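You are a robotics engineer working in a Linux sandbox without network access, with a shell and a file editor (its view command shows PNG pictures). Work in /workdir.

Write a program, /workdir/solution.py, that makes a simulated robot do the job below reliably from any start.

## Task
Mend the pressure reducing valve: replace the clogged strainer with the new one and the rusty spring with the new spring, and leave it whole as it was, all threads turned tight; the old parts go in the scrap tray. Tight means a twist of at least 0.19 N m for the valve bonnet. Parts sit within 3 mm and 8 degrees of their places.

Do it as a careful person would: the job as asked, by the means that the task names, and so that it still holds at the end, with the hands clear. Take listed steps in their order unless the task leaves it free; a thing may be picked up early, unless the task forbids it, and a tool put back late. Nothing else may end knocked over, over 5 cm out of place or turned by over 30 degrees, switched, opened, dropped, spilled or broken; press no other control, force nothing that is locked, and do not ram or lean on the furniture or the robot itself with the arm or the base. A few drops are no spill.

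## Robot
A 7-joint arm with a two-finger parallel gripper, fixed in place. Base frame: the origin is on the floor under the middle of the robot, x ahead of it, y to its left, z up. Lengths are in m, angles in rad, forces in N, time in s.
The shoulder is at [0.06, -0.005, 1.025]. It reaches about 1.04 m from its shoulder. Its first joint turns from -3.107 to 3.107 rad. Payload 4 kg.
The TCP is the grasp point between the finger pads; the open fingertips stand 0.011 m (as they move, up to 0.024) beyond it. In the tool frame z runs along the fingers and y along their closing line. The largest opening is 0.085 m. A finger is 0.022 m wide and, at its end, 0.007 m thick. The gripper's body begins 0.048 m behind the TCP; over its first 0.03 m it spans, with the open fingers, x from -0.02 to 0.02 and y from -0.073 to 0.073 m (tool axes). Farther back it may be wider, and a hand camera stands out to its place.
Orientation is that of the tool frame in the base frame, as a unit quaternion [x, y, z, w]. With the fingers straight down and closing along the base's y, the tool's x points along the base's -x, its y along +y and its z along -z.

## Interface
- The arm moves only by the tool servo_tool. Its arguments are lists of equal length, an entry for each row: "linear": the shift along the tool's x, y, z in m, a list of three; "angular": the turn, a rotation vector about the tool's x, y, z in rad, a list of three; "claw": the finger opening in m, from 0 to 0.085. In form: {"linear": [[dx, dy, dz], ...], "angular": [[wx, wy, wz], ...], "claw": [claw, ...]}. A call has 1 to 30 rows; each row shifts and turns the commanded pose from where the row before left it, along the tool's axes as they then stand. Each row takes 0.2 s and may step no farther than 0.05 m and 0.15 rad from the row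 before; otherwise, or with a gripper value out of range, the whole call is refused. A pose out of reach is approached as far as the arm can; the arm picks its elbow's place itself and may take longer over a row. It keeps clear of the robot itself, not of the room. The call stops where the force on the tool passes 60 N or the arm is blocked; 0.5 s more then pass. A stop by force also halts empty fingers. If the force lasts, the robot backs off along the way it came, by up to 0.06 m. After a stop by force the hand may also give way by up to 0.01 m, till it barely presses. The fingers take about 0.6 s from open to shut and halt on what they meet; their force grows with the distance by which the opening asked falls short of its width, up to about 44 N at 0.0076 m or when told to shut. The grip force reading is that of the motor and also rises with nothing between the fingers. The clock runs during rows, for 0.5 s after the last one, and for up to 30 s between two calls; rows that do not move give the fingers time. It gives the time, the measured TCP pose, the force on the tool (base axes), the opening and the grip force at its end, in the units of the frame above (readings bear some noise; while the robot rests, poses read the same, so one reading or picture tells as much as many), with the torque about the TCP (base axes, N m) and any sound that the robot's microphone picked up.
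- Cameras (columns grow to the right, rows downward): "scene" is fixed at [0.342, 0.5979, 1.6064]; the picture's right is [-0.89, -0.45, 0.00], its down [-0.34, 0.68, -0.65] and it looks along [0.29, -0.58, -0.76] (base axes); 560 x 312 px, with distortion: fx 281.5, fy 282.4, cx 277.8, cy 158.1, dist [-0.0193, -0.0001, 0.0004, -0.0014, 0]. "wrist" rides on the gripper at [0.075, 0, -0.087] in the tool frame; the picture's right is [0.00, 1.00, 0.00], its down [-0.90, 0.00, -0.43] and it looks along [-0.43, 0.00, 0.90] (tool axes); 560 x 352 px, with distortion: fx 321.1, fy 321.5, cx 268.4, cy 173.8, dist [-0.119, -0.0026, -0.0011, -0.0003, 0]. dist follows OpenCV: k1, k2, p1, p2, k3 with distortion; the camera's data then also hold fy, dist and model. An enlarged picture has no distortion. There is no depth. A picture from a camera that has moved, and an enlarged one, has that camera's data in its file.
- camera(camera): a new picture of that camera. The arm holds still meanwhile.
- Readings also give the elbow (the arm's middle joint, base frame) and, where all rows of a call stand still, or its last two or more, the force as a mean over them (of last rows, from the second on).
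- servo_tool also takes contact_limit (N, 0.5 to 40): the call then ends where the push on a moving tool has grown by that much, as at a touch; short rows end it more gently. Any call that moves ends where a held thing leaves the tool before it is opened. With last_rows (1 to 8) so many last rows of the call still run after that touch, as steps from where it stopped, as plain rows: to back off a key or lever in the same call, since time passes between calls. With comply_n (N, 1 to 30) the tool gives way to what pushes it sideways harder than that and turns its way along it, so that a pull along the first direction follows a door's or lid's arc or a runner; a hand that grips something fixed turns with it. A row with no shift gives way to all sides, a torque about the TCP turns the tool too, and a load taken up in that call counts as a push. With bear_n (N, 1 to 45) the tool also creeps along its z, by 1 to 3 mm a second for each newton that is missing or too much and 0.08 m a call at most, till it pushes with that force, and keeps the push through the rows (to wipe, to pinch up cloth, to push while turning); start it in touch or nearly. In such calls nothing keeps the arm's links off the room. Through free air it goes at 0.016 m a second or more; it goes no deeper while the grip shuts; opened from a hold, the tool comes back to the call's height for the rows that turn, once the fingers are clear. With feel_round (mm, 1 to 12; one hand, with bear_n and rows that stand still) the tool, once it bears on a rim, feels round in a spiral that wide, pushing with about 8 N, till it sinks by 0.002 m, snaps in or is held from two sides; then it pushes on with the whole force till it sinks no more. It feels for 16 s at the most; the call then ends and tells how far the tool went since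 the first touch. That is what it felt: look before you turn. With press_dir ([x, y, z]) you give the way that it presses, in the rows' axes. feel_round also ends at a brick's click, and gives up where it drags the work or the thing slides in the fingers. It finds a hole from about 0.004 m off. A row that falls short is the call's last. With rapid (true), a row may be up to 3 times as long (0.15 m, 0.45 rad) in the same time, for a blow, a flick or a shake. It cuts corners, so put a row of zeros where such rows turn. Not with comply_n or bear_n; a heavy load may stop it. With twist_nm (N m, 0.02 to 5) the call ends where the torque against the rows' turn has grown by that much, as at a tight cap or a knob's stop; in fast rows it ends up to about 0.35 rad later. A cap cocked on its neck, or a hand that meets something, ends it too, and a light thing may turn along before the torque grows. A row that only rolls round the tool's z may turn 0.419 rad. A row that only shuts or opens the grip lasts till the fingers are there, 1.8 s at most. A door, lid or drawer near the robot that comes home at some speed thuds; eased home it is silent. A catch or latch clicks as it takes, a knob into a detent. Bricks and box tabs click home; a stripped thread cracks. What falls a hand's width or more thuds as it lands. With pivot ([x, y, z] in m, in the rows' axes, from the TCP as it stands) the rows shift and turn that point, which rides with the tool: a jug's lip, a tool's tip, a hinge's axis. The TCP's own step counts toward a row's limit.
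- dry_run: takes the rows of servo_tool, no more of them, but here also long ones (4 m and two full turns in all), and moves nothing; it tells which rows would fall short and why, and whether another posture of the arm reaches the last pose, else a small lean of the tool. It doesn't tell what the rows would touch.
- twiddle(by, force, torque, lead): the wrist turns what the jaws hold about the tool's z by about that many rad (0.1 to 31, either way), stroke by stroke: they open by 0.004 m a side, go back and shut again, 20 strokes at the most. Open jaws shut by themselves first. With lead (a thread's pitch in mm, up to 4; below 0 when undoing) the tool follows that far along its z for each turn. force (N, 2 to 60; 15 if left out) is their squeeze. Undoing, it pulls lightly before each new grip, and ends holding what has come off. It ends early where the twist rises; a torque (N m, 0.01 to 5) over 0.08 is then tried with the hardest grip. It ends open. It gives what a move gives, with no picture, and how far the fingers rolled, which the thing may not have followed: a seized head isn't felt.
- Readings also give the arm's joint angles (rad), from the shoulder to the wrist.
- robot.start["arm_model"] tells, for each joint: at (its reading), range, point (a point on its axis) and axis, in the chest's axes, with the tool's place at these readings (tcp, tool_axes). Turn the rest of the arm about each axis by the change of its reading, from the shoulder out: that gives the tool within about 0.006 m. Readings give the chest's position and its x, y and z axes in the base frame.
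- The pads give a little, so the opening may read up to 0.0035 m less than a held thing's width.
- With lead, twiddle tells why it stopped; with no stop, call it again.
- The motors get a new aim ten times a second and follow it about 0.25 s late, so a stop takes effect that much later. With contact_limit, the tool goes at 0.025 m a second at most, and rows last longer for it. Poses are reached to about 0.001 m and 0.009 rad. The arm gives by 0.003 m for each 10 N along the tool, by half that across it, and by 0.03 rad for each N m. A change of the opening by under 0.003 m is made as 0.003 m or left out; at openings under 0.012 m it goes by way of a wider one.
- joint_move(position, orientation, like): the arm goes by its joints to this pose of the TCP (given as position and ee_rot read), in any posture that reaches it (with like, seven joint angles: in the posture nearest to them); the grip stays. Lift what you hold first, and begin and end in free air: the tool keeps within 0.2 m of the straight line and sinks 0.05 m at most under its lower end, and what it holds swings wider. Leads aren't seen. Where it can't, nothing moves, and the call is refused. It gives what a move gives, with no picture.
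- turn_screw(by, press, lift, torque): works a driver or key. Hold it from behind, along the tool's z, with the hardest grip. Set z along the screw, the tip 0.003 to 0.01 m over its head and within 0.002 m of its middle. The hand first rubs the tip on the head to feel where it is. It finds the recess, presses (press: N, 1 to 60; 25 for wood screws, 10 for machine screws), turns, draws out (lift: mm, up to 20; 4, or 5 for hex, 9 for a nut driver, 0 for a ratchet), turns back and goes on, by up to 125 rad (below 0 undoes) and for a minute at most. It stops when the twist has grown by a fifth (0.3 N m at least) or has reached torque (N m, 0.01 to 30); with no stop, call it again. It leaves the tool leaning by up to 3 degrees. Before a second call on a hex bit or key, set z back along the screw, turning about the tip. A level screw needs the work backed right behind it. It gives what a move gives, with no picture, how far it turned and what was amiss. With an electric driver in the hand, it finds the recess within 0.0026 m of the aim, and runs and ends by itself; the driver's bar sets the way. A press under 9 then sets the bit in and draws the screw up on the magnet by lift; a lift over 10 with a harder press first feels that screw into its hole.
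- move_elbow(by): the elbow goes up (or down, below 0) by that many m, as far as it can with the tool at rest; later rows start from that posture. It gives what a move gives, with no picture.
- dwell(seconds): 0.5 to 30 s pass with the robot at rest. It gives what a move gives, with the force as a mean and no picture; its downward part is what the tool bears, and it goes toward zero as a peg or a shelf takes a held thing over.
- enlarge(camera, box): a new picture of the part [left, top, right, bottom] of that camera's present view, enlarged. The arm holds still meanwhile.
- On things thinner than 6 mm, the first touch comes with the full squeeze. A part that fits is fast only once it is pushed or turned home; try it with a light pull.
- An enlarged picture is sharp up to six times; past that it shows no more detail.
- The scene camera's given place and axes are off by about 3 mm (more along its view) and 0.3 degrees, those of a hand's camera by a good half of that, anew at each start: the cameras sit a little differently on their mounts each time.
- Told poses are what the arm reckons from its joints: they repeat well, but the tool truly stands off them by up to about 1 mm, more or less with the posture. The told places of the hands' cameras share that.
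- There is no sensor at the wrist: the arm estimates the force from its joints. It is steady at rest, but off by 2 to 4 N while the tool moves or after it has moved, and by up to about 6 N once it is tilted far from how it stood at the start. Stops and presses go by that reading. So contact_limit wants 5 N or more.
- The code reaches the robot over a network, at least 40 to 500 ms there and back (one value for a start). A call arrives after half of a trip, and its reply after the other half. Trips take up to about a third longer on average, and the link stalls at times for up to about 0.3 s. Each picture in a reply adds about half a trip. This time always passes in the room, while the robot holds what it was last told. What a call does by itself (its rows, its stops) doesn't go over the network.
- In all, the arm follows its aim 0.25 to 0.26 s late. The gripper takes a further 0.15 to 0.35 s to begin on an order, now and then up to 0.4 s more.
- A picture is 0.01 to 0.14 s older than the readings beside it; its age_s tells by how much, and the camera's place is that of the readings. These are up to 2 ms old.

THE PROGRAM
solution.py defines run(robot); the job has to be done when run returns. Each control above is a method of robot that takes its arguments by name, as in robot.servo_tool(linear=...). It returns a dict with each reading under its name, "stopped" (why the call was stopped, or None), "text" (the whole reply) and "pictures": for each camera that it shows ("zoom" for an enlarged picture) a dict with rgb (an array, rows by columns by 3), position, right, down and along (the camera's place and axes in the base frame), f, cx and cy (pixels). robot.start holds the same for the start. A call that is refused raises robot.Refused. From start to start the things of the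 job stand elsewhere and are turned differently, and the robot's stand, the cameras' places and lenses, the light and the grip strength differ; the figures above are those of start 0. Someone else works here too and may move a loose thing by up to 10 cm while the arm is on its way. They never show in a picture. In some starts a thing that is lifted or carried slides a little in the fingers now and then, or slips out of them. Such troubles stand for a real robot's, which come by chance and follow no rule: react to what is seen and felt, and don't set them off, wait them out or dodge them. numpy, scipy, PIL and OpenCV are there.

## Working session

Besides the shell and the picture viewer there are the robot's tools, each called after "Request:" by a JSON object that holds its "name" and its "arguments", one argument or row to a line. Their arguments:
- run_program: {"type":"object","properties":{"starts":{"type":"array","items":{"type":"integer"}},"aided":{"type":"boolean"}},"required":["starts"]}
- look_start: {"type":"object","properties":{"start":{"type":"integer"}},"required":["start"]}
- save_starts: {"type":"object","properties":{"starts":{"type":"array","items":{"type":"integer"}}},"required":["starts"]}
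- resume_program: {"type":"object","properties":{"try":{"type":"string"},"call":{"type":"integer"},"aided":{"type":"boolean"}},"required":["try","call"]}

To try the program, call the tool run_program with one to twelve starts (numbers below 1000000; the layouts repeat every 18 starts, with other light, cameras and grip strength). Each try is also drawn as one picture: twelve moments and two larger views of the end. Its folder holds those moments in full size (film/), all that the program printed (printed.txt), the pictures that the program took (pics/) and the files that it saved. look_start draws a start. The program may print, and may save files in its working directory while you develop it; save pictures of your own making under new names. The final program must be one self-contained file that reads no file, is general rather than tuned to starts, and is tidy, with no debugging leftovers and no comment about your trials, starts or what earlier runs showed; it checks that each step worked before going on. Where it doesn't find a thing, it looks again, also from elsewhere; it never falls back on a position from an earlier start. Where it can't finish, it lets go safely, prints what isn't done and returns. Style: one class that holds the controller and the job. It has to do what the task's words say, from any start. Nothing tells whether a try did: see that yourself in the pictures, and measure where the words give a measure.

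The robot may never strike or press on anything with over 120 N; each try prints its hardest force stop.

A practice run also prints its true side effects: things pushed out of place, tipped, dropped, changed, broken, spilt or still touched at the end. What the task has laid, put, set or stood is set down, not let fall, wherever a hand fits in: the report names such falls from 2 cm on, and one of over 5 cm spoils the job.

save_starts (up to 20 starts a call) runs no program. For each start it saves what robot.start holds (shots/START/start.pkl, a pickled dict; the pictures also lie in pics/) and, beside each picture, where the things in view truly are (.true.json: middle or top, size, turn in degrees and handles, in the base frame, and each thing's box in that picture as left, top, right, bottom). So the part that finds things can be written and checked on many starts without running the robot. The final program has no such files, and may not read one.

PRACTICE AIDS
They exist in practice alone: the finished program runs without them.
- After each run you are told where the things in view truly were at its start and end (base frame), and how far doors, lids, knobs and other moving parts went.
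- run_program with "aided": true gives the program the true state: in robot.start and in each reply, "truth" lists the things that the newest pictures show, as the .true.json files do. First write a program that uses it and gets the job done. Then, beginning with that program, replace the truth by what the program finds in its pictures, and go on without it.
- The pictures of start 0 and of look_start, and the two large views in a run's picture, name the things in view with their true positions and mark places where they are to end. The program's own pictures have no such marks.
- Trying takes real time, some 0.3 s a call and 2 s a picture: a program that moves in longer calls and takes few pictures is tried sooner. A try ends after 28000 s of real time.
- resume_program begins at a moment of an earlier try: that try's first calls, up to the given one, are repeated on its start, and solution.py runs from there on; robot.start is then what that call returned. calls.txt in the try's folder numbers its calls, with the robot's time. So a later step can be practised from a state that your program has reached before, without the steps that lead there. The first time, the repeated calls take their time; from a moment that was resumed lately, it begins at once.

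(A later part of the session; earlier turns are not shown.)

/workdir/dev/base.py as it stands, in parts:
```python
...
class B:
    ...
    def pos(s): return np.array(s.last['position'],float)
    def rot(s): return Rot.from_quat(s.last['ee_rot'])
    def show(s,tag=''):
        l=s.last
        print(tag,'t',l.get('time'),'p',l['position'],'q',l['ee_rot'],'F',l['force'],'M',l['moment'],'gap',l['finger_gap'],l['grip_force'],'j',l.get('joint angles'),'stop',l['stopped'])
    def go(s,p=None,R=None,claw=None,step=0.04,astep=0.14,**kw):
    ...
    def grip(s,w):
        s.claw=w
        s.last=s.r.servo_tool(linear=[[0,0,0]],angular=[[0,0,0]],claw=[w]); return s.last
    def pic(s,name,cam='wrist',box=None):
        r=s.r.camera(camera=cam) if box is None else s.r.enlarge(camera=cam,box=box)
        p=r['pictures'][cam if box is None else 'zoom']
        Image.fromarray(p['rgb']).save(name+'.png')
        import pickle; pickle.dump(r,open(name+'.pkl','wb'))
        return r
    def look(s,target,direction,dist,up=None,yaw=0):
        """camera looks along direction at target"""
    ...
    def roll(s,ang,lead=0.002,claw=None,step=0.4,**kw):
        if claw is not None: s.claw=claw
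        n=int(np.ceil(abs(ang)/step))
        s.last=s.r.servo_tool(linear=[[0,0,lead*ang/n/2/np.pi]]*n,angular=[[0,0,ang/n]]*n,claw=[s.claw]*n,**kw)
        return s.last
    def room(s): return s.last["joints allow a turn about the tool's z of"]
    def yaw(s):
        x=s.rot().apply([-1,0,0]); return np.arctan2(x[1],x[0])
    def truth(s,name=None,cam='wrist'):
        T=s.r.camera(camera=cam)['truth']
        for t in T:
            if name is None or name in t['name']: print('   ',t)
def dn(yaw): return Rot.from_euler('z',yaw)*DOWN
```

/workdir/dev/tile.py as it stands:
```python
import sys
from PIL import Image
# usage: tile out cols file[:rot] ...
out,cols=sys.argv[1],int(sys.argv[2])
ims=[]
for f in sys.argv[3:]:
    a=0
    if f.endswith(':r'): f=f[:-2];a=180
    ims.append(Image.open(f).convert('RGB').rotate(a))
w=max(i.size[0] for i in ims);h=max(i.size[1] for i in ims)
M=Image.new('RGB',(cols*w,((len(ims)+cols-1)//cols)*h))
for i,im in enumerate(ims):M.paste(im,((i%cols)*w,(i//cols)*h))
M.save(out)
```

```bash
cd /workdir; cat >> dev/base.py <<'E'
LOG=open('log.txt','w')
def log(*a):
    print(*a,file=LOG);LOG.flush()
def _show(s,tag=''):
    l=s.last
    log(tag,'t',l.get('time'),'p',l['position'],'yaw %.2f'%s.yaw(),'F',l['force'],'M',l['moment'],'gap',l['finger_gap'],l['grip_force'],l['stopped'] or '',l.get('sound',''))
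B.show=_show
def _truth(s,name=None,cam='wrist'):
    T=s.r.camera(camera=cam)['truth']
    for t in T:
        if name is None or name in t['name']: log('   ',t['name'],t.get('centre'),t.get('yaw'),t.get('tilt'),t.get('foot_top_z'))
    return {t['name']:t for t in T}
B.truth=_truth
def _fine(s,p,R,tol=0.0004):
    for i in range(6):
        s.go(p,R)
        if np.linalg.norm((s.pos()-p)[:2])<tol and abs(s.pos()[2]-p[2])<0.001: break
B.fine=_fine
def tip(g): return np.sqrt(0.0571**2-(g/2-0.005)**2)-0.0326
def unscrew(b,v):
    b.go([v[0],v[1],1.0],dn(np.pi));b.go([v[0],v[1],0.878],dn(np.pi),claw=0.07,step=0.02)
    total=0
    while total<4.2*2*np.pi:
        b.claw=0.06
        b.roll(b.room()[0]-0.15,0)
        b.fine([v[0],v[1],0.878+total/2/np.pi*0.002],dn(b.yaw()))
        b.grip(0)
        a=min(-b.room()[1]-0.15,4.2*2*np.pi-total+1e-6)
        b.roll(-a);b.show('turn')
        total+=a
        if total<4.2*2*np.pi: b.grip(0.06)
E
cat > dev/e5.py <<'E'
def run(robot):
    b=B(robot)
    b.last=robot.joint_move(position=[0.45,0,1.15],orientation=dn(np.pi).as_quat().tolist(),like=[0,0.3,0,1.3,0,1.5,0])
    T=b.truth();R=dn(np.pi)
    v=np.array(T['valve bonnet']['centre'][:2])
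    bd=T['spares board'];c=np.array(bd['centre'][:2])
    b.go([c[0],c[1],0.95],R);b.pic('board');b.pic('boardz','wrist',[140,20,420,300])
    unscrew(b,v)
    b.go(b.pos()+[0,0,0.11],step=0.02)
    b.go([v[0],v[1]-0.2,0.98],R);b.pic('bonnet_held')
    b.go([v[0],v[1]-0.2,0.83],R);b.show()
    b.go([v[0],v[1]-0.2,0.81],R,step=0.004,contact_limit=6);b.show('bonnet down')
    b.grip(0.085)
    b.go([v[0],v[1]-0.2,1.0],R);b.truth()
    b.go([v[0],v[1],1.0],R)
    side(b,[v[0],v[1],0.85],'stack')
def side(b,t,name,dist=0.2,el=0.25,half=70):
    p0=b.pos();R0=b.rot()
    # camera on the +y side, looking along -y and a little down
    a=np.array([0,-np.cos(el),-np.sin(el)])
    p,R=b.look(t,a,dist,yaw=-np.pi/2)
    b.go([p[0],p[1],max(p0[2],1.0)],R);b.go(p,R);b.show('side')
    b.pic(name);b.pic(name+'z','wrist',[268-half,174-half,268+half,174+half])
    b.go([p[0],p[1],max(p0[2],1.0)],R);b.go(p0,R0)
E
cat dev/base.py dev/e5.py > solution.py
```

```text
(no output)
```

Request:
{"name": "run_program", "arguments": {
  "starts": [2],
  "aided": true
}}

```text
start 2: the program ran to its end; ended at 120 s after 57 calls; force stops 0; side effects: none; picture: runs/008_start2/film.png
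truly, at the start (base frame, m): new strainer middle [0.533, 0.127, 0.774], turned 102.0 degrees; new spring middle [0.47, 0.041, 0.777], turned 146.0 degrees; valve bonnet middle [0.565, -0.16, 0.853], turned -90.0 degrees; scrap top [0.575, 0.308, 0.744], turned -69.0 degrees; scrap tray middle [0.575, 0.308, 0.755], turned -69.0 degrees; spares board middle [0.57, 0.091, 0.748], turned -87.0 degrees
truly, at the end (base frame, m): new strainer middle [0.533, 0.127, 0.774], turned 102.0 degrees; valve cartridge middle [0.565, -0.16, 0.822], turned -90.0 degrees; new spring middle [0.47, 0.041, 0.777], turned 146.0 degrees; spring plate middle [0.565, -0.16, 0.877], turned -90.0 degrees; valve bonnet middle [0.564, -0.36, 0.794], turned 97.0 degrees; clogged strainer middle [0.565, -0.16, 0.809], turned -90.0 degrees; rusty spring middle [0.565, -0.16, 0.855], turned -90.0 degrees; scrap top [0.575, 0.308, 0.744], turned -69.0 degrees; reducing valve stand middle [0.565, -0.16, 0.775], turned -90.0 degrees; spares board middle [0.57, 0.091, 0.748], turned -87.0 degrees; reducing valve leaflet middle [0.835, 0.075, 0.873], turned -89.0 degrees
```

```bash
cd /workdir; d=$(ls -d runs/*start2 | tail -1); echo $d; cd $d; cat log.txt | cut -c1-200; tail -1 calls.txt; python3 ../../dev/tile.py ../../dev/a.png 2 board.png boardz.png stack.png:r stackz.png:r
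```

```text
runs/008_start2
    new strainer [0.533, 0.127, 0.774] 102.0 0 [0.757, 0.791]
    new spring [0.47, 0.041, 0.777] 146.0 0 [0.757, 0.797]
    valve bonnet [0.565, -0.16, 0.853] -90.0 0 [0.798, 0.907]
    scrap None -69.0 None None
    spares board [0.57, 0.091, 0.748] -87.0 0 [0.74, 0.757]
    reducing valve stand [0.565, -0.16, 0.775] -90.0 0 [0.74, 0.81]
turn t 31.5 p [0.5644, -0.1598, 0.8804] yaw -0.88 F [-1.2, 1.8, 2.2] M [-0.14, 0.04, 0.06] gap 0.0435 44.7  
turn t 46.6 p [0.5643, -0.1599, 0.8829] yaw -0.88 F [-0.1, 0.9, 1.2] M [0.0, 0.24, -0.02] gap 0.0429 43.6  
turn t 63.0 p [0.5642, -0.1596, 0.8841] yaw -0.88 F [-2.1, 0.8, 2.9] M [-0.01, -0.17, -0.08] gap 0.0432 44.4  
turn t 78.2 p [0.5642, -0.1597, 0.8859] yaw -0.88 F [-2.3, 1.4, -0.8] M [-0.37, 0.15, 0.23] gap 0.0442 44.2  
turn t 94.3 p [0.5646, -0.1604, 0.8861] yaw 1.12 F [0.9, 2.3, -0.9] M [0.0, 0.26, 0.21] gap 0.0435 45.0  
 t 101.7 p [0.5659, -0.3604, 0.8309] yaw 3.14 F [-0.1, 1.2, -1.2] M [0.06, -0.05, -0.1] gap 0.0435 44.0  
bonnet down t 103.3 p [0.5643, -0.3597, 0.8205] yaw -3.14 F [0.7, -0.5, 1.1] M [0.11, 0.05, 0.01] gap 0.0435 44.9 stopped in row 5: the force on the tool changed by as much as was asked; the commanded
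    new strainer [0.533, 0.127, 0.774] 102.0 0 [0.757, 0.791]
    valve cartridge [0.565, -0.16, 0.822] -90.0 0 [0.795, 0.849]
    new spring [0.47, 0.041, 0.777] 146.0 0 [0.757, 0.797]
    spring plate [0.565, -0.16, 0.877] -90.0 0 [0.866, 0.889]
    valve bonnet [0.564, -0.36, 0.794] 97.0 0 [0.74, 0.849]
    clogged strainer [0.565, -0.16, 0.809] -90.0 0 [0.792, 0.826]
    rusty spring [0.565, -0.16, 0.855] -90.0 0 [0.835, 0.875]
    scrap None -69.0 None None
    reducing valve stand [0.565, -0.16, 0.775] -90.0 0 [0.74, 0.81]
side t 114.5 p [0.5652, -0.0813, 0.9006] yaw -1.56 F [-1.2, 0.1, -1.6] M [-0.08, -0.1, 0.03] gap 0.0848 0.0  
57 119.7 s servo_tool
```

View /workdir/dev/a.png

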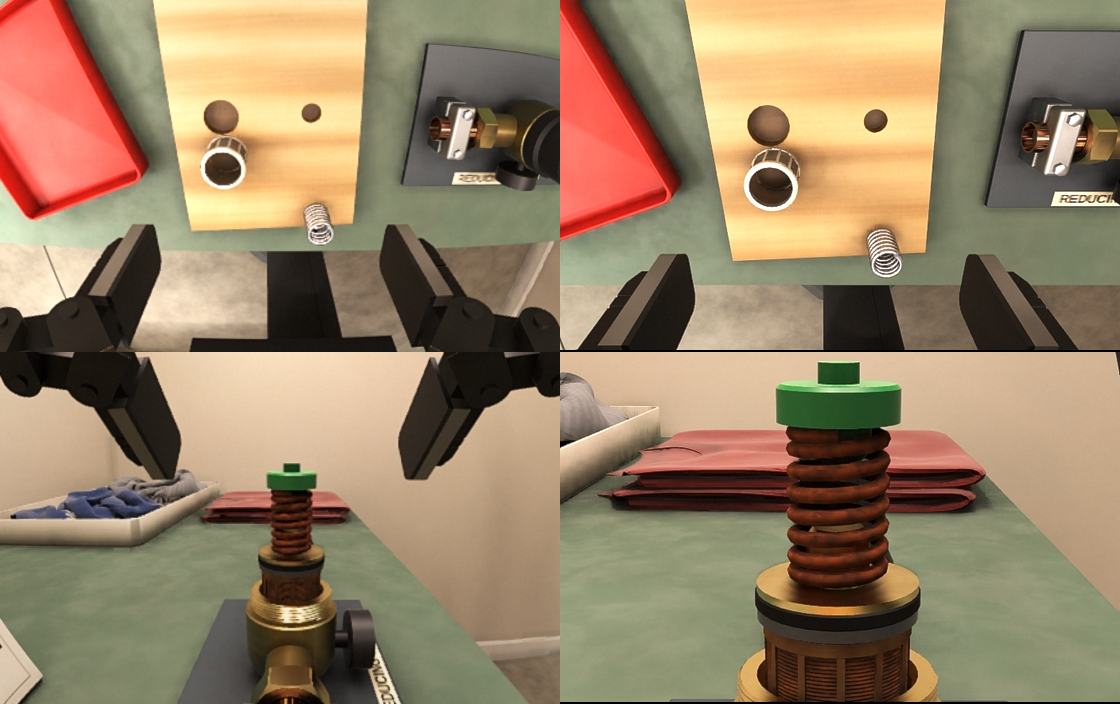

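```bash
cd /workdir; cat > dev/cam.py <<'E'
import pickle,numpy as np,cv2
def load(f):
    r=pickle.load(open(f,'rb'));p=list(r['pictures'].values())[0];return p,r
def ray(p,u,v):
    return p['along']+p['right']*(u-p['cx'])/p['f']+p['down']*(v-p['cy'])/p.get('fy',p['f'])
def hit(p,u,v,z):
    d=ray(p,u,v);return p['position']+d*(z-p['position'][2])/d[2]
def ortho(p,c,z,half,res):
    n=int(2*half/res);xs=c[0]+(np.arange(n)-n/2+.5)*res;ys=c[1]+(np.arange(n)-n/2+.5)*res
    X,Y=np.meshgrid(xs,ys,indexing='ij');P=np.stack([X,Y,np.full_like(X,z)],-1)-p['position']
    w=P@p['along'];u=P@p['right']/w*p['f']+p['cx'];v=P@p['down']/w*p.get('fy',p['f'])+p['cy']
    return cv2.remap(p['rgb'],u.astype('f4'),v.astype('f4'),cv2.INTER_LINEAR),xs,ys
def side(p,c,z0,z1,half=0.04,res=0.0001):
    """picture rectified on the vertical plane through the axis c facing the camera"""
    d=np.array([c[0],c[1],0])-p['position']*[1,1,0];d/=np.linalg.norm(d);t=np.array([d[1],-d[0],0])
    zs=np.arange(z1,z0,-res);ss=np.arange(-half,half,res)
    P=np.array([c[0],c[1],0])+ss[None,:,None]*t+zs[:,None,None]*np.array([0,0,1.])-p['position']
    w=P@p['along'];u=P@p['right']/w*p['f']+p['cx'];v=P@p['down']/w*p.get('fy',p['f'])+p['cy']
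    im=cv2.remap(p['rgb'],u.astype('f4'),v.astype('f4'),cv2.INTER_LINEAR)
    for k in range(0,len(zs),50):
        im[k,::4]=(255,255,0);cv2.putText(im,'%.0f'%((zs[k]-z0)*1000),(0,k),0,0.4,(0,255,255))
    for k in range(0,len(ss),50):
        im[::4,k]=(255,255,0);cv2.putText(im,'%.0f'%(ss[k]*1000),(k,12),0,0.4,(0,255,255))
    return im
E
cd dev; python3 -c "
from cam import *
p,r=load('../runs/008_start2/boardz.pkl')
im,xs,ys=ortho(p,[0.57,0.091],0.757,0.14,0.0002)
g=im[...,1].astype(float)
m=((g<150)&(im[...,0]>im[...,1])).astype('u1')
n,l,st,ce=cv2.connectedComponentsWithStats(m)
for i in range(1,n):
    if st[i,4]>1500 and st[i,4]<60000: print(st[i,2:4]*0.2, xs[int(ce[i,1])],ys[int(ce[i,0])])
m=((im[...,0].astype(int)-im[...,1]>10)&(im[...,1]>150)).astype('u1');m=cv2.morphologyEx(m,cv2.MORPH_OPEN,np.ones((9,9)))
cv2.imwrite('a.png',cv2.resize(im[...,::-1],None,fx=.5,fy=.5))
"
cat > /workdir/dev/e6.py <<'E'
def side(b,t,name,dist=0.2,el=0.25,half=70,yaw=-np.pi/2):
    p0=b.pos();R0=b.rot()
    a=Rot.from_euler('z',yaw).apply([np.cos(el),0,-np.sin(el)])
    p,R=b.look(t,a,dist,yaw=yaw)
    b.go([p[0],p[1],max(p0[2],1.0)],R);b.go(p,R);b.show('side')
    b.pic(name);b.pic(name+'z','wrist',[268-half,174-half,268+half,174+half])
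    b.go([p[0],p[1],max(p0[2],1.0)],R);b.go(p0,R0)
def hover(b,xy,ztop,R,name):
    b.go([xy[0],xy[1],max(b.pos()[2],0.95)],R)
    b.go([xy[0],xy[1],ztop+0.04],R);b.pic(name,'wrist',[168,100,368,300])
def take(b,xy,ztip,w,R,name):
    z=ztip+tip(w)
    b.claw=w+0.02
    b.fine(np.array([xy[0],xy[1],z+0.035]),R);b.go([xy[0],xy[1],z],R,step=0.01,contact_limit=8);b.show('at '+name)
    b.fine(np.array([xy[0],xy[1],z]),R)
    b.grip(0);b.show('grip');b.truth(name)
    b.go(b.pos()+[0,0,0.05],step=0.01,contact_limit=15);b.show('lift');b.pic('held_'+name.replace(' ','_'),'wrist',[168,150,368,350]);b.truth(name)
    b.go([xy[0],xy[1],0.96],R)
    return z
def put(b,xy,z,w,R,name):
    b.go([xy[0],xy[1],0.96],R);b.fine(np.array([xy[0],xy[1],z+0.02]),R)
    b.go([xy[0],xy[1],z-0.004],R,step=0.004,contact_limit=6);b.show('put '+name);b.truth(name)
    b.grip(w+0.02);b.go([xy[0],xy[1],0.96],R);b.truth(name)
def run(robot):
    b=B(robot);R=dn(np.pi);v=np.array([0.565,-0.16])
    hover(b,v,0.889,R,'h_plate')
    z=take(b,v,0.876,0.029,R,'spring plate')
    q=[0.50,-0.33]
    put(b,q,z-0.866+0.74,0.029,R,'spring plate');b.grip(0.085)
    hover(b,v,0.875,R,'h_rusty')
    z=take(b,v,0.855,0.025,R,'rusty spring')
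    put(b,[0.575,0.28],z-0.835+0.744,0.025,R,'rusty spring');b.grip(0.085)
    hover(b,v,0.849,R,'h_cart')
    z=take(b,v,0.8275,0.041,R,'cartridge')
    put(b,[0.50,-0.41],z-0.795+0.74,0.041,R,'cartridge');b.grip(0.085)
    hover(b,v,0.826,R,'h_clog')
    z=take(b,v,0.813,0.037,R,'clogged')
    put(b,[0.575,0.34],z-0.792+0.744,0.037,R,'clogged');b.grip(0.085)
    hover(b,v,0.81,R,'h_body')
    b.go([0.5,-0.37,1.0],R)
    side(b,[0.5,-0.41,0.767],'s_cart',dist=0.2,el=0.3,half=55,yaw=-np.pi)
    side(b,[0.5,-0.33,0.75],'s_plate',dist=0.2,el=0.3,half=45,yaw=-np.pi*0.75)
E
cd /workdir; cat dev/base.py dev/e6.py > solution.py
```

```text
[11.  23.8] 0.44109999999999994 -0.04390000000000002
[188.  223.4] 0.5041 0.0581
[23.6 23.4] 0.4422999999999999 0.0321
[22.2 23.6] 0.44149999999999995 0.2201
[ 30.2 109.6] 0.5395 0.2201
[35.4 35.2] 0.5168999999999999 0.13169999999999998
[  5.8 135.2] 0.5667 -0.04770000000000002
[66.6 76.6] 0.5507 0.12090000000000001
[17.8 18. ] 0.5719 0.0501
```

Request:
{"name": "resume_program", "arguments": {
  "try": "runs/008_start2",
  "call": 57,
  "aided": true
}}

```text
start 2: the program ran to its end; ended at 271 s after 125 calls; force stops 0; side effects: none; picture: runs/009_start2/film.png
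truly, at the start (base frame, m): new strainer middle [0.533, 0.127, 0.774], turned 102.0 degrees; new spring middle [0.47, 0.041, 0.777], turned 146.0 degrees; valve bonnet middle [0.565, -0.16, 0.853], turned -90.0 degrees; scrap top [0.575, 0.308, 0.744], turned -69.0 degrees; scrap tray middle [0.575, 0.308, 0.755], turned -69.0 degrees; spares board middle [0.57, 0.091, 0.748], turned -87.0 degrees
truly, at the end (base frame, m): valve cartridge middle [0.5, -0.411, 0.767], turned -90.0 degrees; new spring middle [0.47, 0.041, 0.777], turned 146.0 degrees; spring plate middle [0.5, -0.33, 0.751], turned -90.0 degrees; valve bonnet middle [0.564, -0.36, 0.794], turned 97.0 degrees; clogged strainer middle [0.575, 0.34, 0.761], turned -90.0 degrees; rusty spring middle [0.575, 0.28, 0.764], turned -90.0 degrees; scrap top [0.575, 0.308, 0.744], turned -69.0 degrees; reducing valve stand middle [0.565, -0.16, 0.775], turned -90.0 degrees
```

```bash
cd /workdir; d=$(ls -d runs/*start2 | tail -1); echo $d; cd $d; cat log.txt | cut -c1-140; tail -1 calls.txt; python3 ../../dev/tile.py ../../dev/a.png 3 h_plate.png h_rusty.png h_cart.png h_clog.png h_body.png held_spring_plate.png held_rusty_spring.png held_cartridge.png held_clogged.png s_cartz.png:r s_platez.png:r
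```

```text
runs/009_start2
at spring plate t 128.9 p [0.5652, -0.1601, 0.9001] yaw 3.14 F [-1.1, -0.1, 1.0] M [0.09, -0.05, 0.03] gap 0.0486 0.1  
grip t 131.5 p [0.5651, -0.1602, 0.9002] yaw 3.14 F [-0.2, 0.5, -1.1] M [0.04, 0.01, -0.01] gap 0.0288 44.7  
    spring plate [0.565, -0.16, 0.878] -90.0 0 [0.866, 0.889]
lift t 134.3 p [0.565, -0.1595, 0.9496] yaw 3.14 F [1.2, 1.1, -1.1] M [-0.09, 0.1, -0.13] gap 0.0288 45.3  
    spring plate [0.565, -0.16, 0.927] -90.0 0 [0.915, 0.938]
put spring plate t 143.6 p [0.5, -0.3298, 0.7743] yaw -3.14 F [-0.6, -1.3, 0.6] M [0.24, -0.15, 0.11] gap 0.0288 44.3 stopped in row 7: the 
    spring plate [0.5, -0.33, 0.752] -90.0 0 [0.74, 0.763]
    spring plate [0.5, -0.33, 0.751] -90.0 0 [0.74, 0.763]
at rusty spring t 154.8 p [0.5649, -0.1607, 0.8796] yaw -3.14 F [-0.3, 0.1, -1.5] M [0.11, -0.06, -0.04] gap 0.0451 0.0  
grip t 159.3 p [0.5653, -0.1594, 0.879] yaw 3.14 F [-1.4, -0.3, -1.4] M [0.07, -0.22, 0.11] gap 0.0259 44.7  
    rusty spring [0.565, -0.159, 0.855] -90.0 0 [0.835, 0.875]
lift t 162.2 p [0.565, -0.1595, 0.9286] yaw 3.14 F [0.6, 1.4, -3.3] M [-0.19, 0.05, 0.08] gap 0.0259 45.0  
    rusty spring [0.565, -0.16, 0.905] -90.0 0 [0.885, 0.925]
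put rusty spring t 174.6 p [0.5751, 0.2798, 0.7877] yaw 3.14 F [0.4, -1.3, 0.4] M [0.28, 0.28, 0.1] gap 0.0259 44.9 stopped in row 6: the fo
    rusty spring [0.575, 0.28, 0.764] -90.0 0 [0.744, 0.784]
    rusty spring [0.575, 0.28, 0.764] -90.0 0 [0.744, 0.784]
at cartridge t 188.0 p [0.5645, -0.1599, 0.8487] yaw 3.14 F [0.9, -0.2, -0.6] M [0.04, 0.28, 0.11] gap 0.0608 0.1  
grip t 194.6 p [0.5653, -0.1604, 0.8505] yaw -3.14 F [1.3, 0.5, -0.6] M [-0.15, 0.32, 0.07] gap 0.0413 44.5  
    valve cartridge [0.565, -0.161, 0.822] -90.0 0 [0.795, 0.849]
lift t 197.4 p [0.5653, -0.1598, 0.9005] yaw 3.14 F [-0.5, -0.9, -1.7] M [0.33, -0.07, 0.11] gap 0.0413 44.4  
    valve cartridge [0.565, -0.16, 0.871] -90.0 0 [0.844, 0.898]
put cartridge t 209.0 p [0.5002, -0.4104, 0.7959] yaw -3.14 F [-1.0, 0.5, -1.5] M [0.08, -0.03, 0.09] gap 0.0413 44.8 stopped in row 6: the 
    valve cartridge [0.5, -0.411, 0.767] -90.0 0 [0.74, 0.794]
    valve cartridge [0.5, -0.411, 0.767] -90.0 0 [0.74, 0.794]
at clogged t 224.0 p [0.565, -0.1601, 0.8353] yaw 3.14 F [-0.4, -1.9, 0.3] M [0.24, -0.13, 0.14] gap 0.0573 0.1  
grip t 228.5 p [0.5651, -0.1598, 0.8359] yaw 3.14 F [0.2, 0.4, -0.5] M [-0.05, 0.01, 0.02] gap 0.0371 45.3  
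    clogged strainer [0.565, -0.16, 0.809] -90.0 0 [0.792, 0.826]
lift t 231.4 p [0.5651, -0.1597, 0.8856] yaw 3.14 F [0.6, -0.1, -1.8] M [0.06, 0.12, 0.0] gap 0.0371 44.7  
    clogged strainer [0.565, -0.16, 0.859] -90.0 0 [0.841, 0.876]
put clogged t 241.7 p [0.5758, 0.3396, 0.7879] yaw 3.14 F [0.6, -0.4, 0.1] M [0.04, 0.18, 0.15] gap 0.0371 44.4 stopped in row 7: the force 
    clogged strainer [0.575, 0.34, 0.761] -90.0 0 [0.744, 0.778]
    clogged strainer [0.575, 0.34, 0.761] -90.0 0 [0.744, 0.778]
side t 257.6 p [0.5275, -0.3846, 0.9941] yaw 3.13 F [-0.2, -0.8, -0.2] M [0.27, 0.14, 0.15] gap 0.0851 0.0  
side t 265.4 p [0.5532, -0.2759, 0.806] yaw -2.36 F [0.4, -1.0, -0.4] M [0.12, 0.26, -0.02] gap 0.0851 0.0  
182 270.9 s servo_tool
```

View /workdir/dev/a.png

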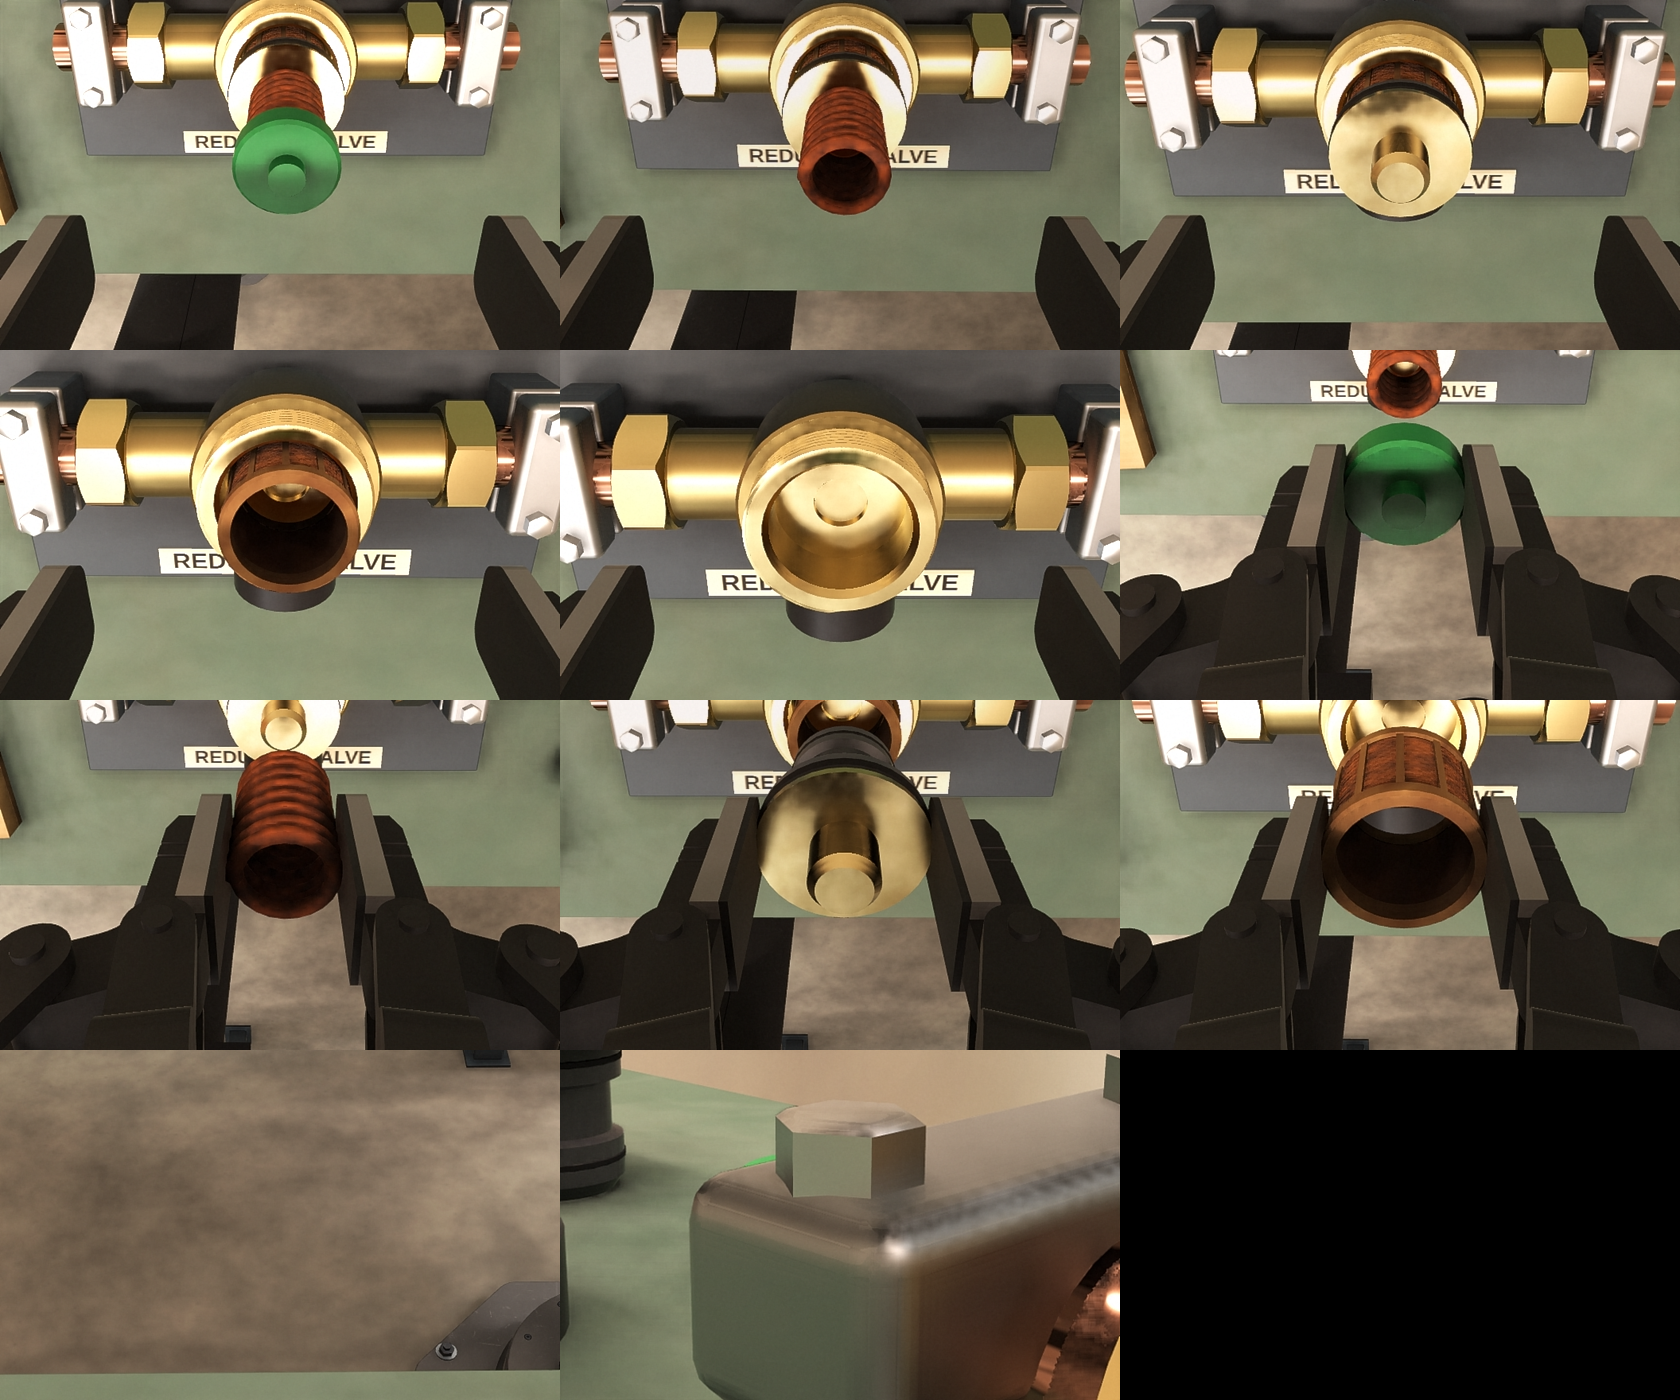

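```bash
cd /workdir; sed -n '165,175p' runs/009_start2/calls.txt; python3 - <<'E'
s=open('dev/e6.py').read()
s=s[:s.index('def run')]
open('dev/ops.py','w').write(s)
E
cat > dev/e7.py <<'E'
def run(robot):
    b=B(robot);R=dn(np.pi);v=np.array([0.565,-0.16])
    b.go([0.5,-0.37,1.0],R)
    side(b,[0.5,-0.411,0.767],'s_cart',dist=0.22,el=0.25,half=50,yaw=np.pi/2)
    side(b,[0.5,-0.33,0.75],'s_plate',dist=0.22,el=0.3,half=35,yaw=np.pi*0.7)
    side(b,[0.564,-0.36,0.795],'s_bon',dist=0.3,el=0.15,half=70,yaw=np.pi/2)
    b.go([0.5,0.05,1.0],R)
    side(b,[0.533,0.127,0.774],'s_str',dist=0.25,el=0.4,half=35,yaw=-np.pi/2)
    side(b,[0.47,0.041,0.777],'s_spr',dist=0.25,el=0.3,half=35,yaw=-np.pi/2)
    hover(b,[0.533,0.127],0.791,R,'h_str')
    z=take(b,[0.533,0.127],0.778,0.037,R,'new strainer')
    put(b,v,z-0.757+0.792,0.037,R,'new strainer');b.grip(0.085)
    hover(b,v,0.826,R,'i_str')
    hover(b,[0.5,-0.411],0.794,R,'h_cart2')
    z=take(b,[0.5,-0.411],0.7725,0.041,R,'cartridge')
    put(b,v,z-0.74+0.795,0.041,R,'cartridge');b.grip(0.085)
    hover(b,[0.47,0.041],0.797,R,'h_spr')
    z=take(b,[0.47,0.041],0.777,0.025,R,'new spring')
    put(b,v,z-0.757+0.835,0.025,R,'new spring');b.grip(0.085)
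    hover(b,v,0.875,R,'i_spr')
    hover(b,[0.5,-0.33],0.763,R,'h_plate2')
    z=take(b,[0.5,-0.33],0.750,0.029,R,'spring plate')
    put(b,v,z-0.74+0.866,0.029,R,'spring plate');b.grip(0.085)
    hover(b,[0.564,-0.36],0.849,R,'h_bon')
    b.fine(np.array([0.564,-0.36,0.89]),R);b.go([0.564,-0.36,0.82],R);b.fine(np.array([0.564,-0.36,0.82]),R);b.grip(0);b.show()
    b.go([0.564,-0.36,0.99],R);b.pic('held_bon','wrist',[128,70,408,350]);b.go([v[0],v[1],0.99],R);b.fine(np.array([v[0],v[1],0.98]),R)
    b.go([v[0],v[1],0.878],R,step=0.004,contact_limit=6);b.show('bonnet on');b.truth()
E
cat dev/base.py dev/ops.py dev/e7.py > solution.py
```

```text
165 245.7 s camera
166 247.8 s servo_tool
167 251.1 s servo_tool
168 252.3 s servo_tool
169 252.4 s enlarge
170 254.7 s servo_tool
171 256.2 s servo_tool
172 257.6 s servo_tool
173 257.8 s camera
174 258.1 s enlarge
175 259.1 s servo_tool
```

Request:
{"name": "resume_program", "arguments": {
  "try": "runs/009_start2",
  "call": 170,
  "aided": true
}}

```text
start 2: the program ran to its end; ended at 453 s after 166 calls; force stops 0; side effects: rv bonnet is still touched; picture: runs/010_start2/film.png
truly, at the start (base frame, m): new strainer middle [0.533, 0.127, 0.774], turned 102.0 degrees; new spring middle [0.47, 0.041, 0.777], turned 146.0 degrees; valve bonnet middle [0.565, -0.16, 0.853], turned -90.0 degrees; scrap top [0.575, 0.308, 0.744], turned -69.0 degrees; scrap tray middle [0.575, 0.308, 0.755], turned -69.0 degrees; spares board middle [0.57, 0.091, 0.748], turned -87.0 degrees
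truly, at the end (base frame, m): new strainer middle [0.564, -0.16, 0.809], turned 92.0 degrees; valve cartridge middle [0.564, -0.161, 0.822], turned -90.0 degrees; valve bonnet middle [0.565, -0.16, 0.861], turned 97.0 degrees; reducing valve stand middle [0.565, -0.16, 0.775], turned -90.0 degrees; spares board middle [0.57, 0.091, 0.748], turned -87.0 degrees; reducing valve leaflet middle [0.835, 0.075, 0.873], turned -89.0 degrees
```

```bash
cd /workdir; d=$(ls -d runs/*start2 | tail -1); echo $d; cd $d; cat log.txt | cut -c1-130 | grep -v -e "^lift" -e "^at "; tail -1 calls.txt; python3 ../../dev/tile.py ../../dev/a.png 3 s_cartz.png:r s_platez.png:r s_bonz.png:r s_strz.png:r s_sprz.png:r h_str.png i_str.png h_spr.png i_spr.png held_new_spring.png held_new_strainer.png held_bon.png
```

```text
runs/010_start2
side t 256.4 p [0.4972, -0.4112, 0.99] yaw 2.70 F [0.0, 1.1, -1.9] M [0.05, -0.04, 0.03] gap 0.0851 0.0  
side t 262.1 p [0.5163, -0.3804, 0.9945] yaw 2.86 F [-0.8, 0.6, 1.0] M [0.01, -0.2, -0.01] gap 0.0851 0.0  
side t 267.5 p [0.5131, -0.4051, 0.9973] yaw 2.85 F [-0.7, -1.1, -1.7] M [0.17, 0.03, -0.01] gap 0.0851 0.0  
side t 279.7 p [0.5339, 0.2443, 0.8574] yaw -1.57 F [-0.9, -1.5, 0.5] M [0.25, 0.11, 0.05] gap 0.0851 0.1  
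side t 291.5 p [0.4699, 0.165, 0.8478] yaw -1.57 F [0.4, -3.4, -1.2] M [0.08, 0.23, 0.09] gap 0.0851 0.0  
grip t 311.2 p [0.5331, 0.1267, 0.801] yaw 3.14 F [-1.2, -0.6, 1.3] M [0.19, -0.15, 0.05] gap 0.0384 44.6  
    new strainer [0.533, 0.127, 0.774] 102.0 0 [0.757, 0.791]
    new strainer [0.534, 0.127, 0.824] 102.0 0 [0.807, 0.841]
put new strainer t 327.5 p [0.5652, -0.1596, 0.8362] yaw -3.14 F [-1.0, 0.1, 1.9] M [0.1, -0.11, 0.11] gap 0.0378 41.0 stopped in 
    new strainer [0.565, -0.16, 0.809] 92.0 0 [0.792, 0.826]
    new strainer [0.565, -0.16, 0.809] 92.0 0 [0.792, 0.826]
grip t 354.3 p [0.5005, -0.4116, 0.7953] yaw 3.14 F [-0.5, 0.8, -2.2] M [-0.21, -0.02, 0.04] gap 0.0413 44.4  
    valve cartridge [0.5, -0.412, 0.767] -90.0 0 [0.74, 0.794]
    valve cartridge [0.5, -0.412, 0.817] -90.0 0 [0.79, 0.844]
put cartridge t 365.2 p [0.5646, -0.1604, 0.8502] yaw -3.14 F [0.6, 1.1, -0.7] M [-0.13, 0.07, 0.07] gap 0.0413 45.2 stopped in ro
    valve cartridge [0.564, -0.16, 0.822] -90.0 1 [0.795, 0.85]
    valve cartridge [0.564, -0.16, 0.822] -90.0 0 [0.795, 0.849]
grip t 385.1 p [0.4699, 0.0413, 0.8005] yaw 3.14 F [1.1, -0.8, -0.5] M [0.15, 0.23, 0.17] gap 0.0253 44.0  
    new spring [0.47, 0.041, 0.777] 145.0 0 [0.757, 0.797]
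    new spring [0.47, 0.042, 0.827] 145.0 1 [0.806, 0.847]
put new spring t 396.8 p [0.5651, -0.1604, 0.8786] yaw 3.14 F [-1.3, -1.6, -1.1] M [0.37, -0.13, -0.04] gap 0.0253 44.5 stopped in
    new spring [0.565, -0.161, 0.855] 145.0 0 [0.835, 0.875]
    new spring [0.565, -0.16, 0.855] 145.0 0 [0.835, 0.875]
grip t 415.8 p [0.5004, -0.3305, 0.7744] yaw -3.14 F [2.5, 0.0, 1.8] M [-0.01, 0.22, 0.18] gap 0.0288 44.5  
    spring plate [0.5, -0.331, 0.752] -90.0 1 [0.74, 0.763]
    spring plate [0.499, -0.33, 0.801] -90.0 1 [0.789, 0.813]
put spring plate t 426.8 p [0.5653, -0.1599, 0.9004] yaw 3.14 F [0.2, 0.6, 0.0] M [0.07, 0.06, 0.17] gap 0.0288 44.8 stopped in ro
    spring plate [0.565, -0.16, 0.878] -90.0 1 [0.866, 0.889]
    spring plate [0.565, -0.16, 0.877] -90.0 0 [0.866, 0.889]
 t 442.7 p [0.5647, -0.3605, 0.82] yaw -3.14 F [0.6, 0.4, -1.1] M [0.09, 0.07, 0.0] gap 0.0435 44.6  
bonnet on t 453.1 p [0.5649, -0.1594, 0.886] yaw -3.14 F [0.0, -1.7, 0.2] M [0.18, 0.0, 0.25] gap 0.0432 44.1 stopped in row 26: t
    new strainer [0.564, -0.16, 0.809] 92.0 0 [0.792, 0.826]
    valve cartridge [0.564, -0.161, 0.822] -90.0 0 [0.795, 0.849]
    new spring [0.565, -0.16, 0.855] 145.0 0 [0.835, 0.875]
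    spring plate [0.565, -0.16, 0.877] -90.0 0 [0.866, 0.889]
    valve bonnet [0.565, -0.16, 0.861] 97.0 0 [0.806, 0.915]
    clogged strainer [0.575, 0.339, 0.761] -90.0 0 [0.744, 0.778]
    rusty spring [0.575, 0.28, 0.764] -90.0 0 [0.744, 0.784]
    scrap None -69.0 None None
    reducing valve stand [0.565, -0.16, 0.775] -90.0 0 [0.74, 0.81]
    spares board [0.57, 0.091, 0.748] -87.0 0 [0.74, 0.757]
    reducing valve leaflet [0.835, 0.075, 0.873] -89.0 0 [0.74, 1.005]
336 453.2 s camera
```

View /workdir/dev/a.png

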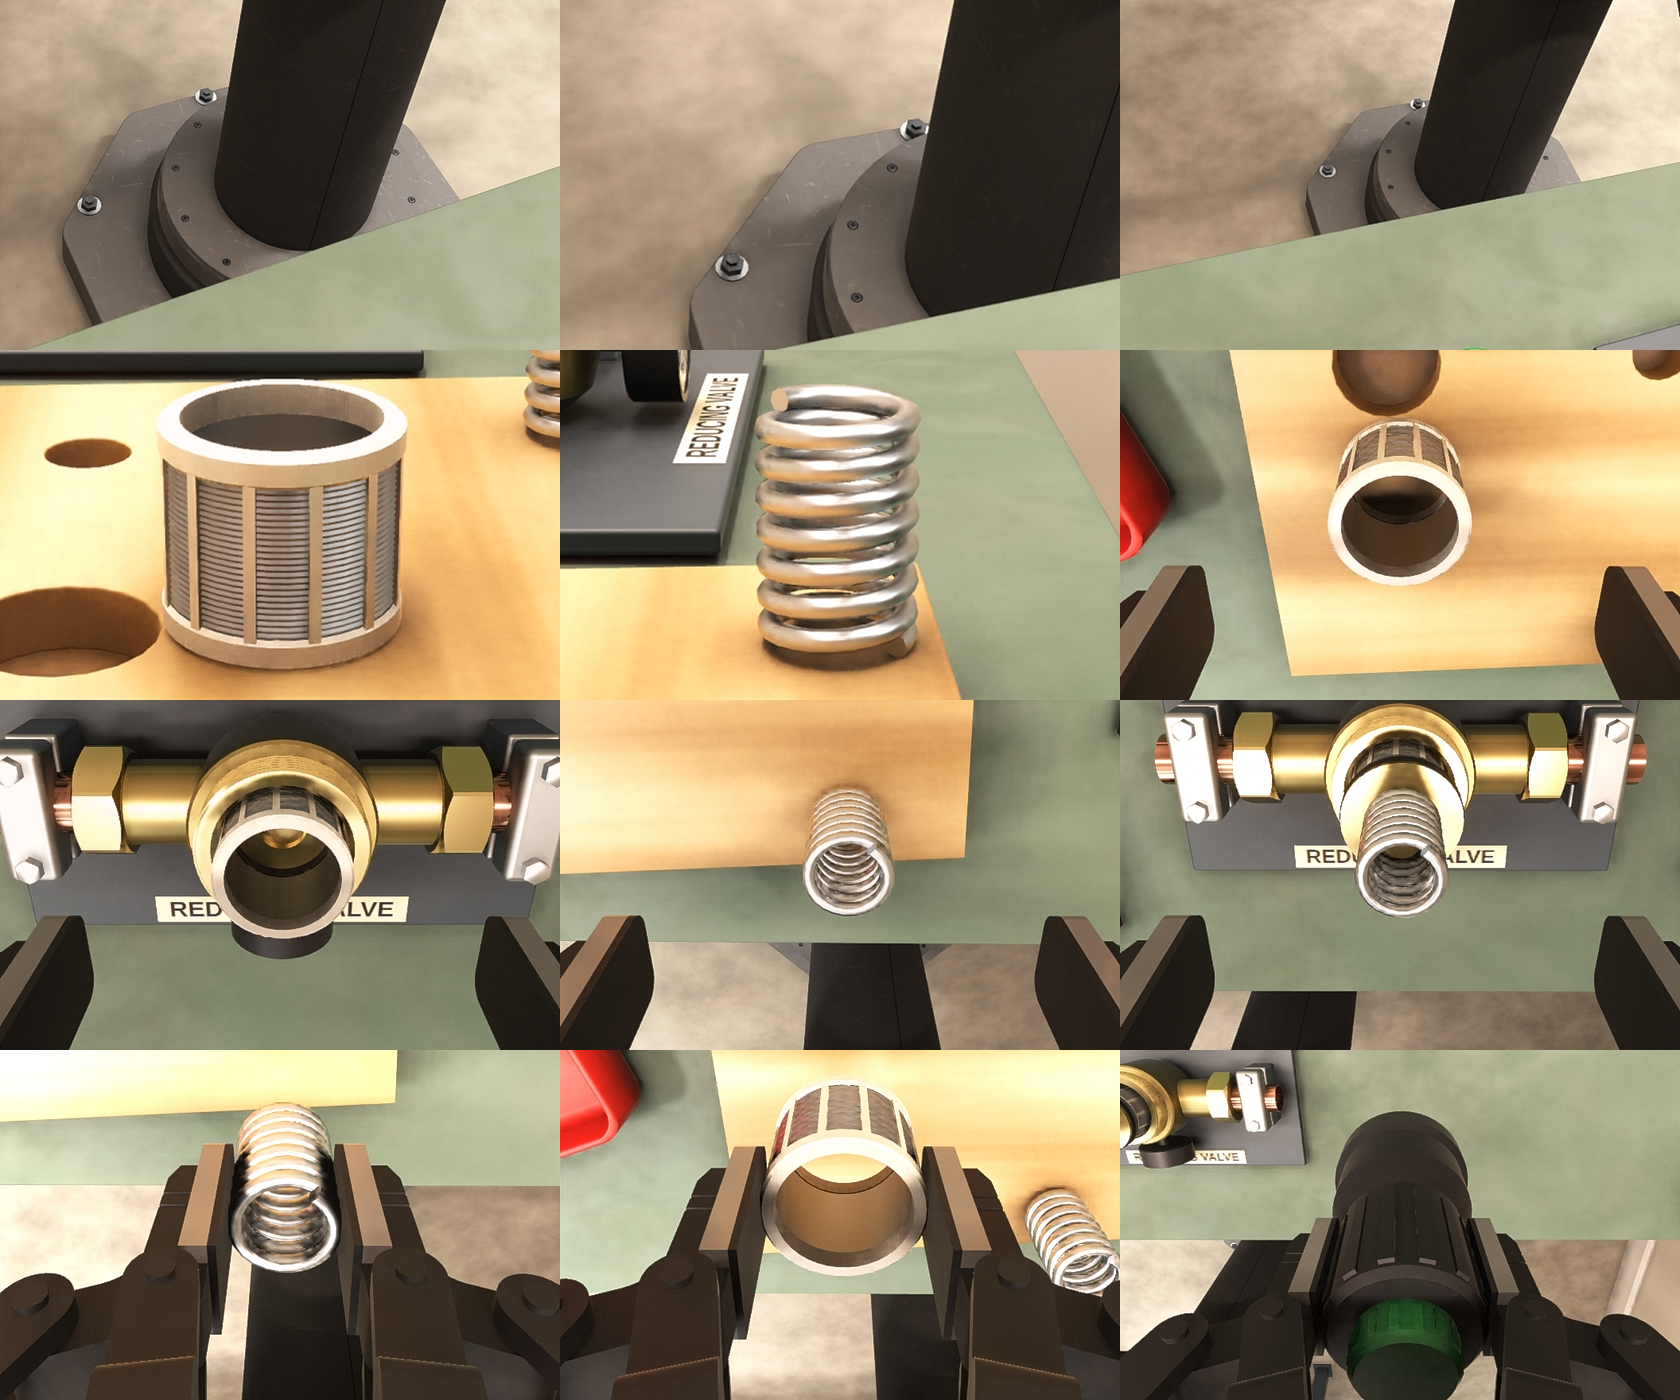

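```bash
cd /workdir; cat > dev/e8.py <<'E'
def run(robot):
    b=B(robot);R=dn(np.pi);v=np.array([0.565,-0.16]);b.claw=0
    z0=b.pos()[2]
    b.last=robot.dwell(seconds=0.5);b.show('rest')
    b.last=robot.servo_tool(linear=[[0,0,0]],angular=[[0,0,0]],claw=[0]);b.show('rest')
    b.roll(b.room()[0]-0.15,0);b.show('backturn');b.truth('bonnet','scene')
    total=0
    for k in range(6):
        a=-(b.room()[1]+0.15) if False else b.room()[0]-0.15
        if a<1:
            b.grip(0.06);b.roll(b.room()[1]+0.15,0)
            b.fine(np.array([v[0],v[1],z0-total/2/np.pi*0.002]),dn(b.yaw()));b.grip(0);b.show('regrip')
            a=b.room()[0]-0.15
        y0=b.last['joint angles'][6]
        a=min(a,3.75*2*np.pi-total)
        if a<0.01: break
        b.roll(a,twist_nm=0.3);b.show('turn');total+=a;log(total/2/np.pi);b.truth('bonnet','scene')
E
sed -i 's/b.roll(b.room()\[0\]-0.15,0);b.show(.backturn.)/b.roll(b.room()[1]+0.15,0);b.show("backturn")/' dev/e8.py
cat dev/base.py dev/ops.py dev/e8.py > solution.py
```

```text
(no output)
```

Request:
{"name": "resume_program", "arguments": {
  "try": "runs/010_start2",
  "call": 335,
  "aided": true
}}

```text
start 2: the program ran to its end; ended at 523 s after 35 calls; force stops 0; side effects: rv bonnet is still touched; picture: runs/011_start2/film.png
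truly, at the start (base frame, m): new strainer middle [0.533, 0.127, 0.774], turned 102.0 degrees; new spring middle [0.47, 0.041, 0.777], turned 146.0 degrees; valve bonnet middle [0.565, -0.16, 0.853], turned -90.0 degrees; scrap top [0.575, 0.308, 0.744], turned -69.0 degrees; scrap tray middle [0.575, 0.308, 0.755], turned -69.0 degrees; spares board middle [0.57, 0.091, 0.748], turned -87.0 degrees
truly, at the end (base frame, m): valve bonnet middle [0.565, -0.159, 0.854], turned 39.0 degrees; clogged strainer middle [0.575, 0.339, 0.761], turned -90.0 degrees; rusty spring middle [0.575, 0.28, 0.764], turned -90.0 degrees; scrap top [0.575, 0.308, 0.744], turned -69.0 degrees; reducing valve stand middle [0.565, -0.159, 0.775], turned -89.0 degrees; spares board middle [0.57, 0.091, 0.748], turned -87.0 degrees; reducing valve leaflet middle [0.835, 0.075, 0.873], turned -89.0 degrees
```

```bash
cd /workdir; d=$(ls -d runs/*start2 | tail -1); echo $d; cd $d; cat log.txt | cut -c1-230; tail -1 calls.txt
```

```text
runs/011_start2
rest t 455.9 p [0.5653, -0.1594, 0.8843] yaw -3.14 F [-1.5, -0.5, 0.2] M [-0.08, -0.15, 0.16] gap 0.0432 43.2  
rest t 456.8 p [0.5653, -0.1595, 0.8843] yaw -3.14 F [-1.4, -0.5, -0.4] M [-0.28, -0.17, 0.15] gap 0.0432 43.2  
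backturn t 461.0 p [0.5658, -0.1591, 0.8858] yaw 0.18 F [1.8, -0.2, 1.9] M [0.35, 0.08, -0.69] gap 0.0432 43.7  
    valve bonnet [0.565, -0.159, 0.861] 97.0 0 [0.806, 0.915]
turn t 466.0 p [0.5633, -0.1603, 0.8847] yaw -2.27 F [0.2, -0.8, 0.9] M [0.23, 0.02, 0.17] gap 0.0429 42.8 stopped in row 8: the torque grew by the amount asked; the commanded pose is now the measured one 
0.9760972659825942
    valve bonnet [0.565, -0.159, 0.86] -43.0 0 [0.805, 0.914]
turn t 470.9 p [0.5662, -0.1599, 0.8834] yaw -0.73 F [4.1, -0.1, -2.8] M [-0.07, 0.18, 0.07] gap 0.0429 41.9  
1.7300142314089022
    valve bonnet [0.565, -0.159, 0.858] 46.0 0 [0.804, 0.913]
regrip t 485.5 p [0.5647, -0.1603, 0.8806] yaw -0.87 F [-0.3, 0.9, -1.1] M [0.1, -0.03, 0.06] gap 0.0432 44.5  
turn t 492.5 p [0.5657, -0.1596, 0.8786] yaw -0.73 F [0.3, 0.5, -0.1] M [0.29, -0.32, 0.12] gap 0.0432 44.2  
2.7061114973914964
    valve bonnet [0.565, -0.159, 0.856] 54.0 0 [0.802, 0.911]
regrip t 506.0 p [0.5647, -0.1603, 0.8791] yaw -0.88 F [1.0, -0.2, -0.3] M [0.08, 0.19, 0.16] gap 0.0442 44.3  
turn t 511.7 p [0.5661, -0.1597, 0.877] yaw -0.72 F [-3.7, 1.2, -0.8] M [0.21, -0.28, 0.07] gap 0.0442 44.2  
3.6822087633740903
    valve bonnet [0.565, -0.159, 0.854] 63.0 0 [0.8, 0.909]
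regrip t 521.5 p [0.5648, -0.1597, 0.8762] yaw -0.88 F [-0.3, -0.1, 0.0] M [0.19, -0.02, 0.15] gap 0.0435 44.7  
turn t 522.6 p [0.5646, -0.1598, 0.8761] yaw -1.30 F [1.6, 1.1, -0.1] M [-0.21, 0.3, 0.05] gap 0.0435 44.6  
3.7499999999999996
    valve bonnet [0.565, -0.159, 0.854] 39.0 0 [0.8, 0.909]
370 522.7 s camera
```

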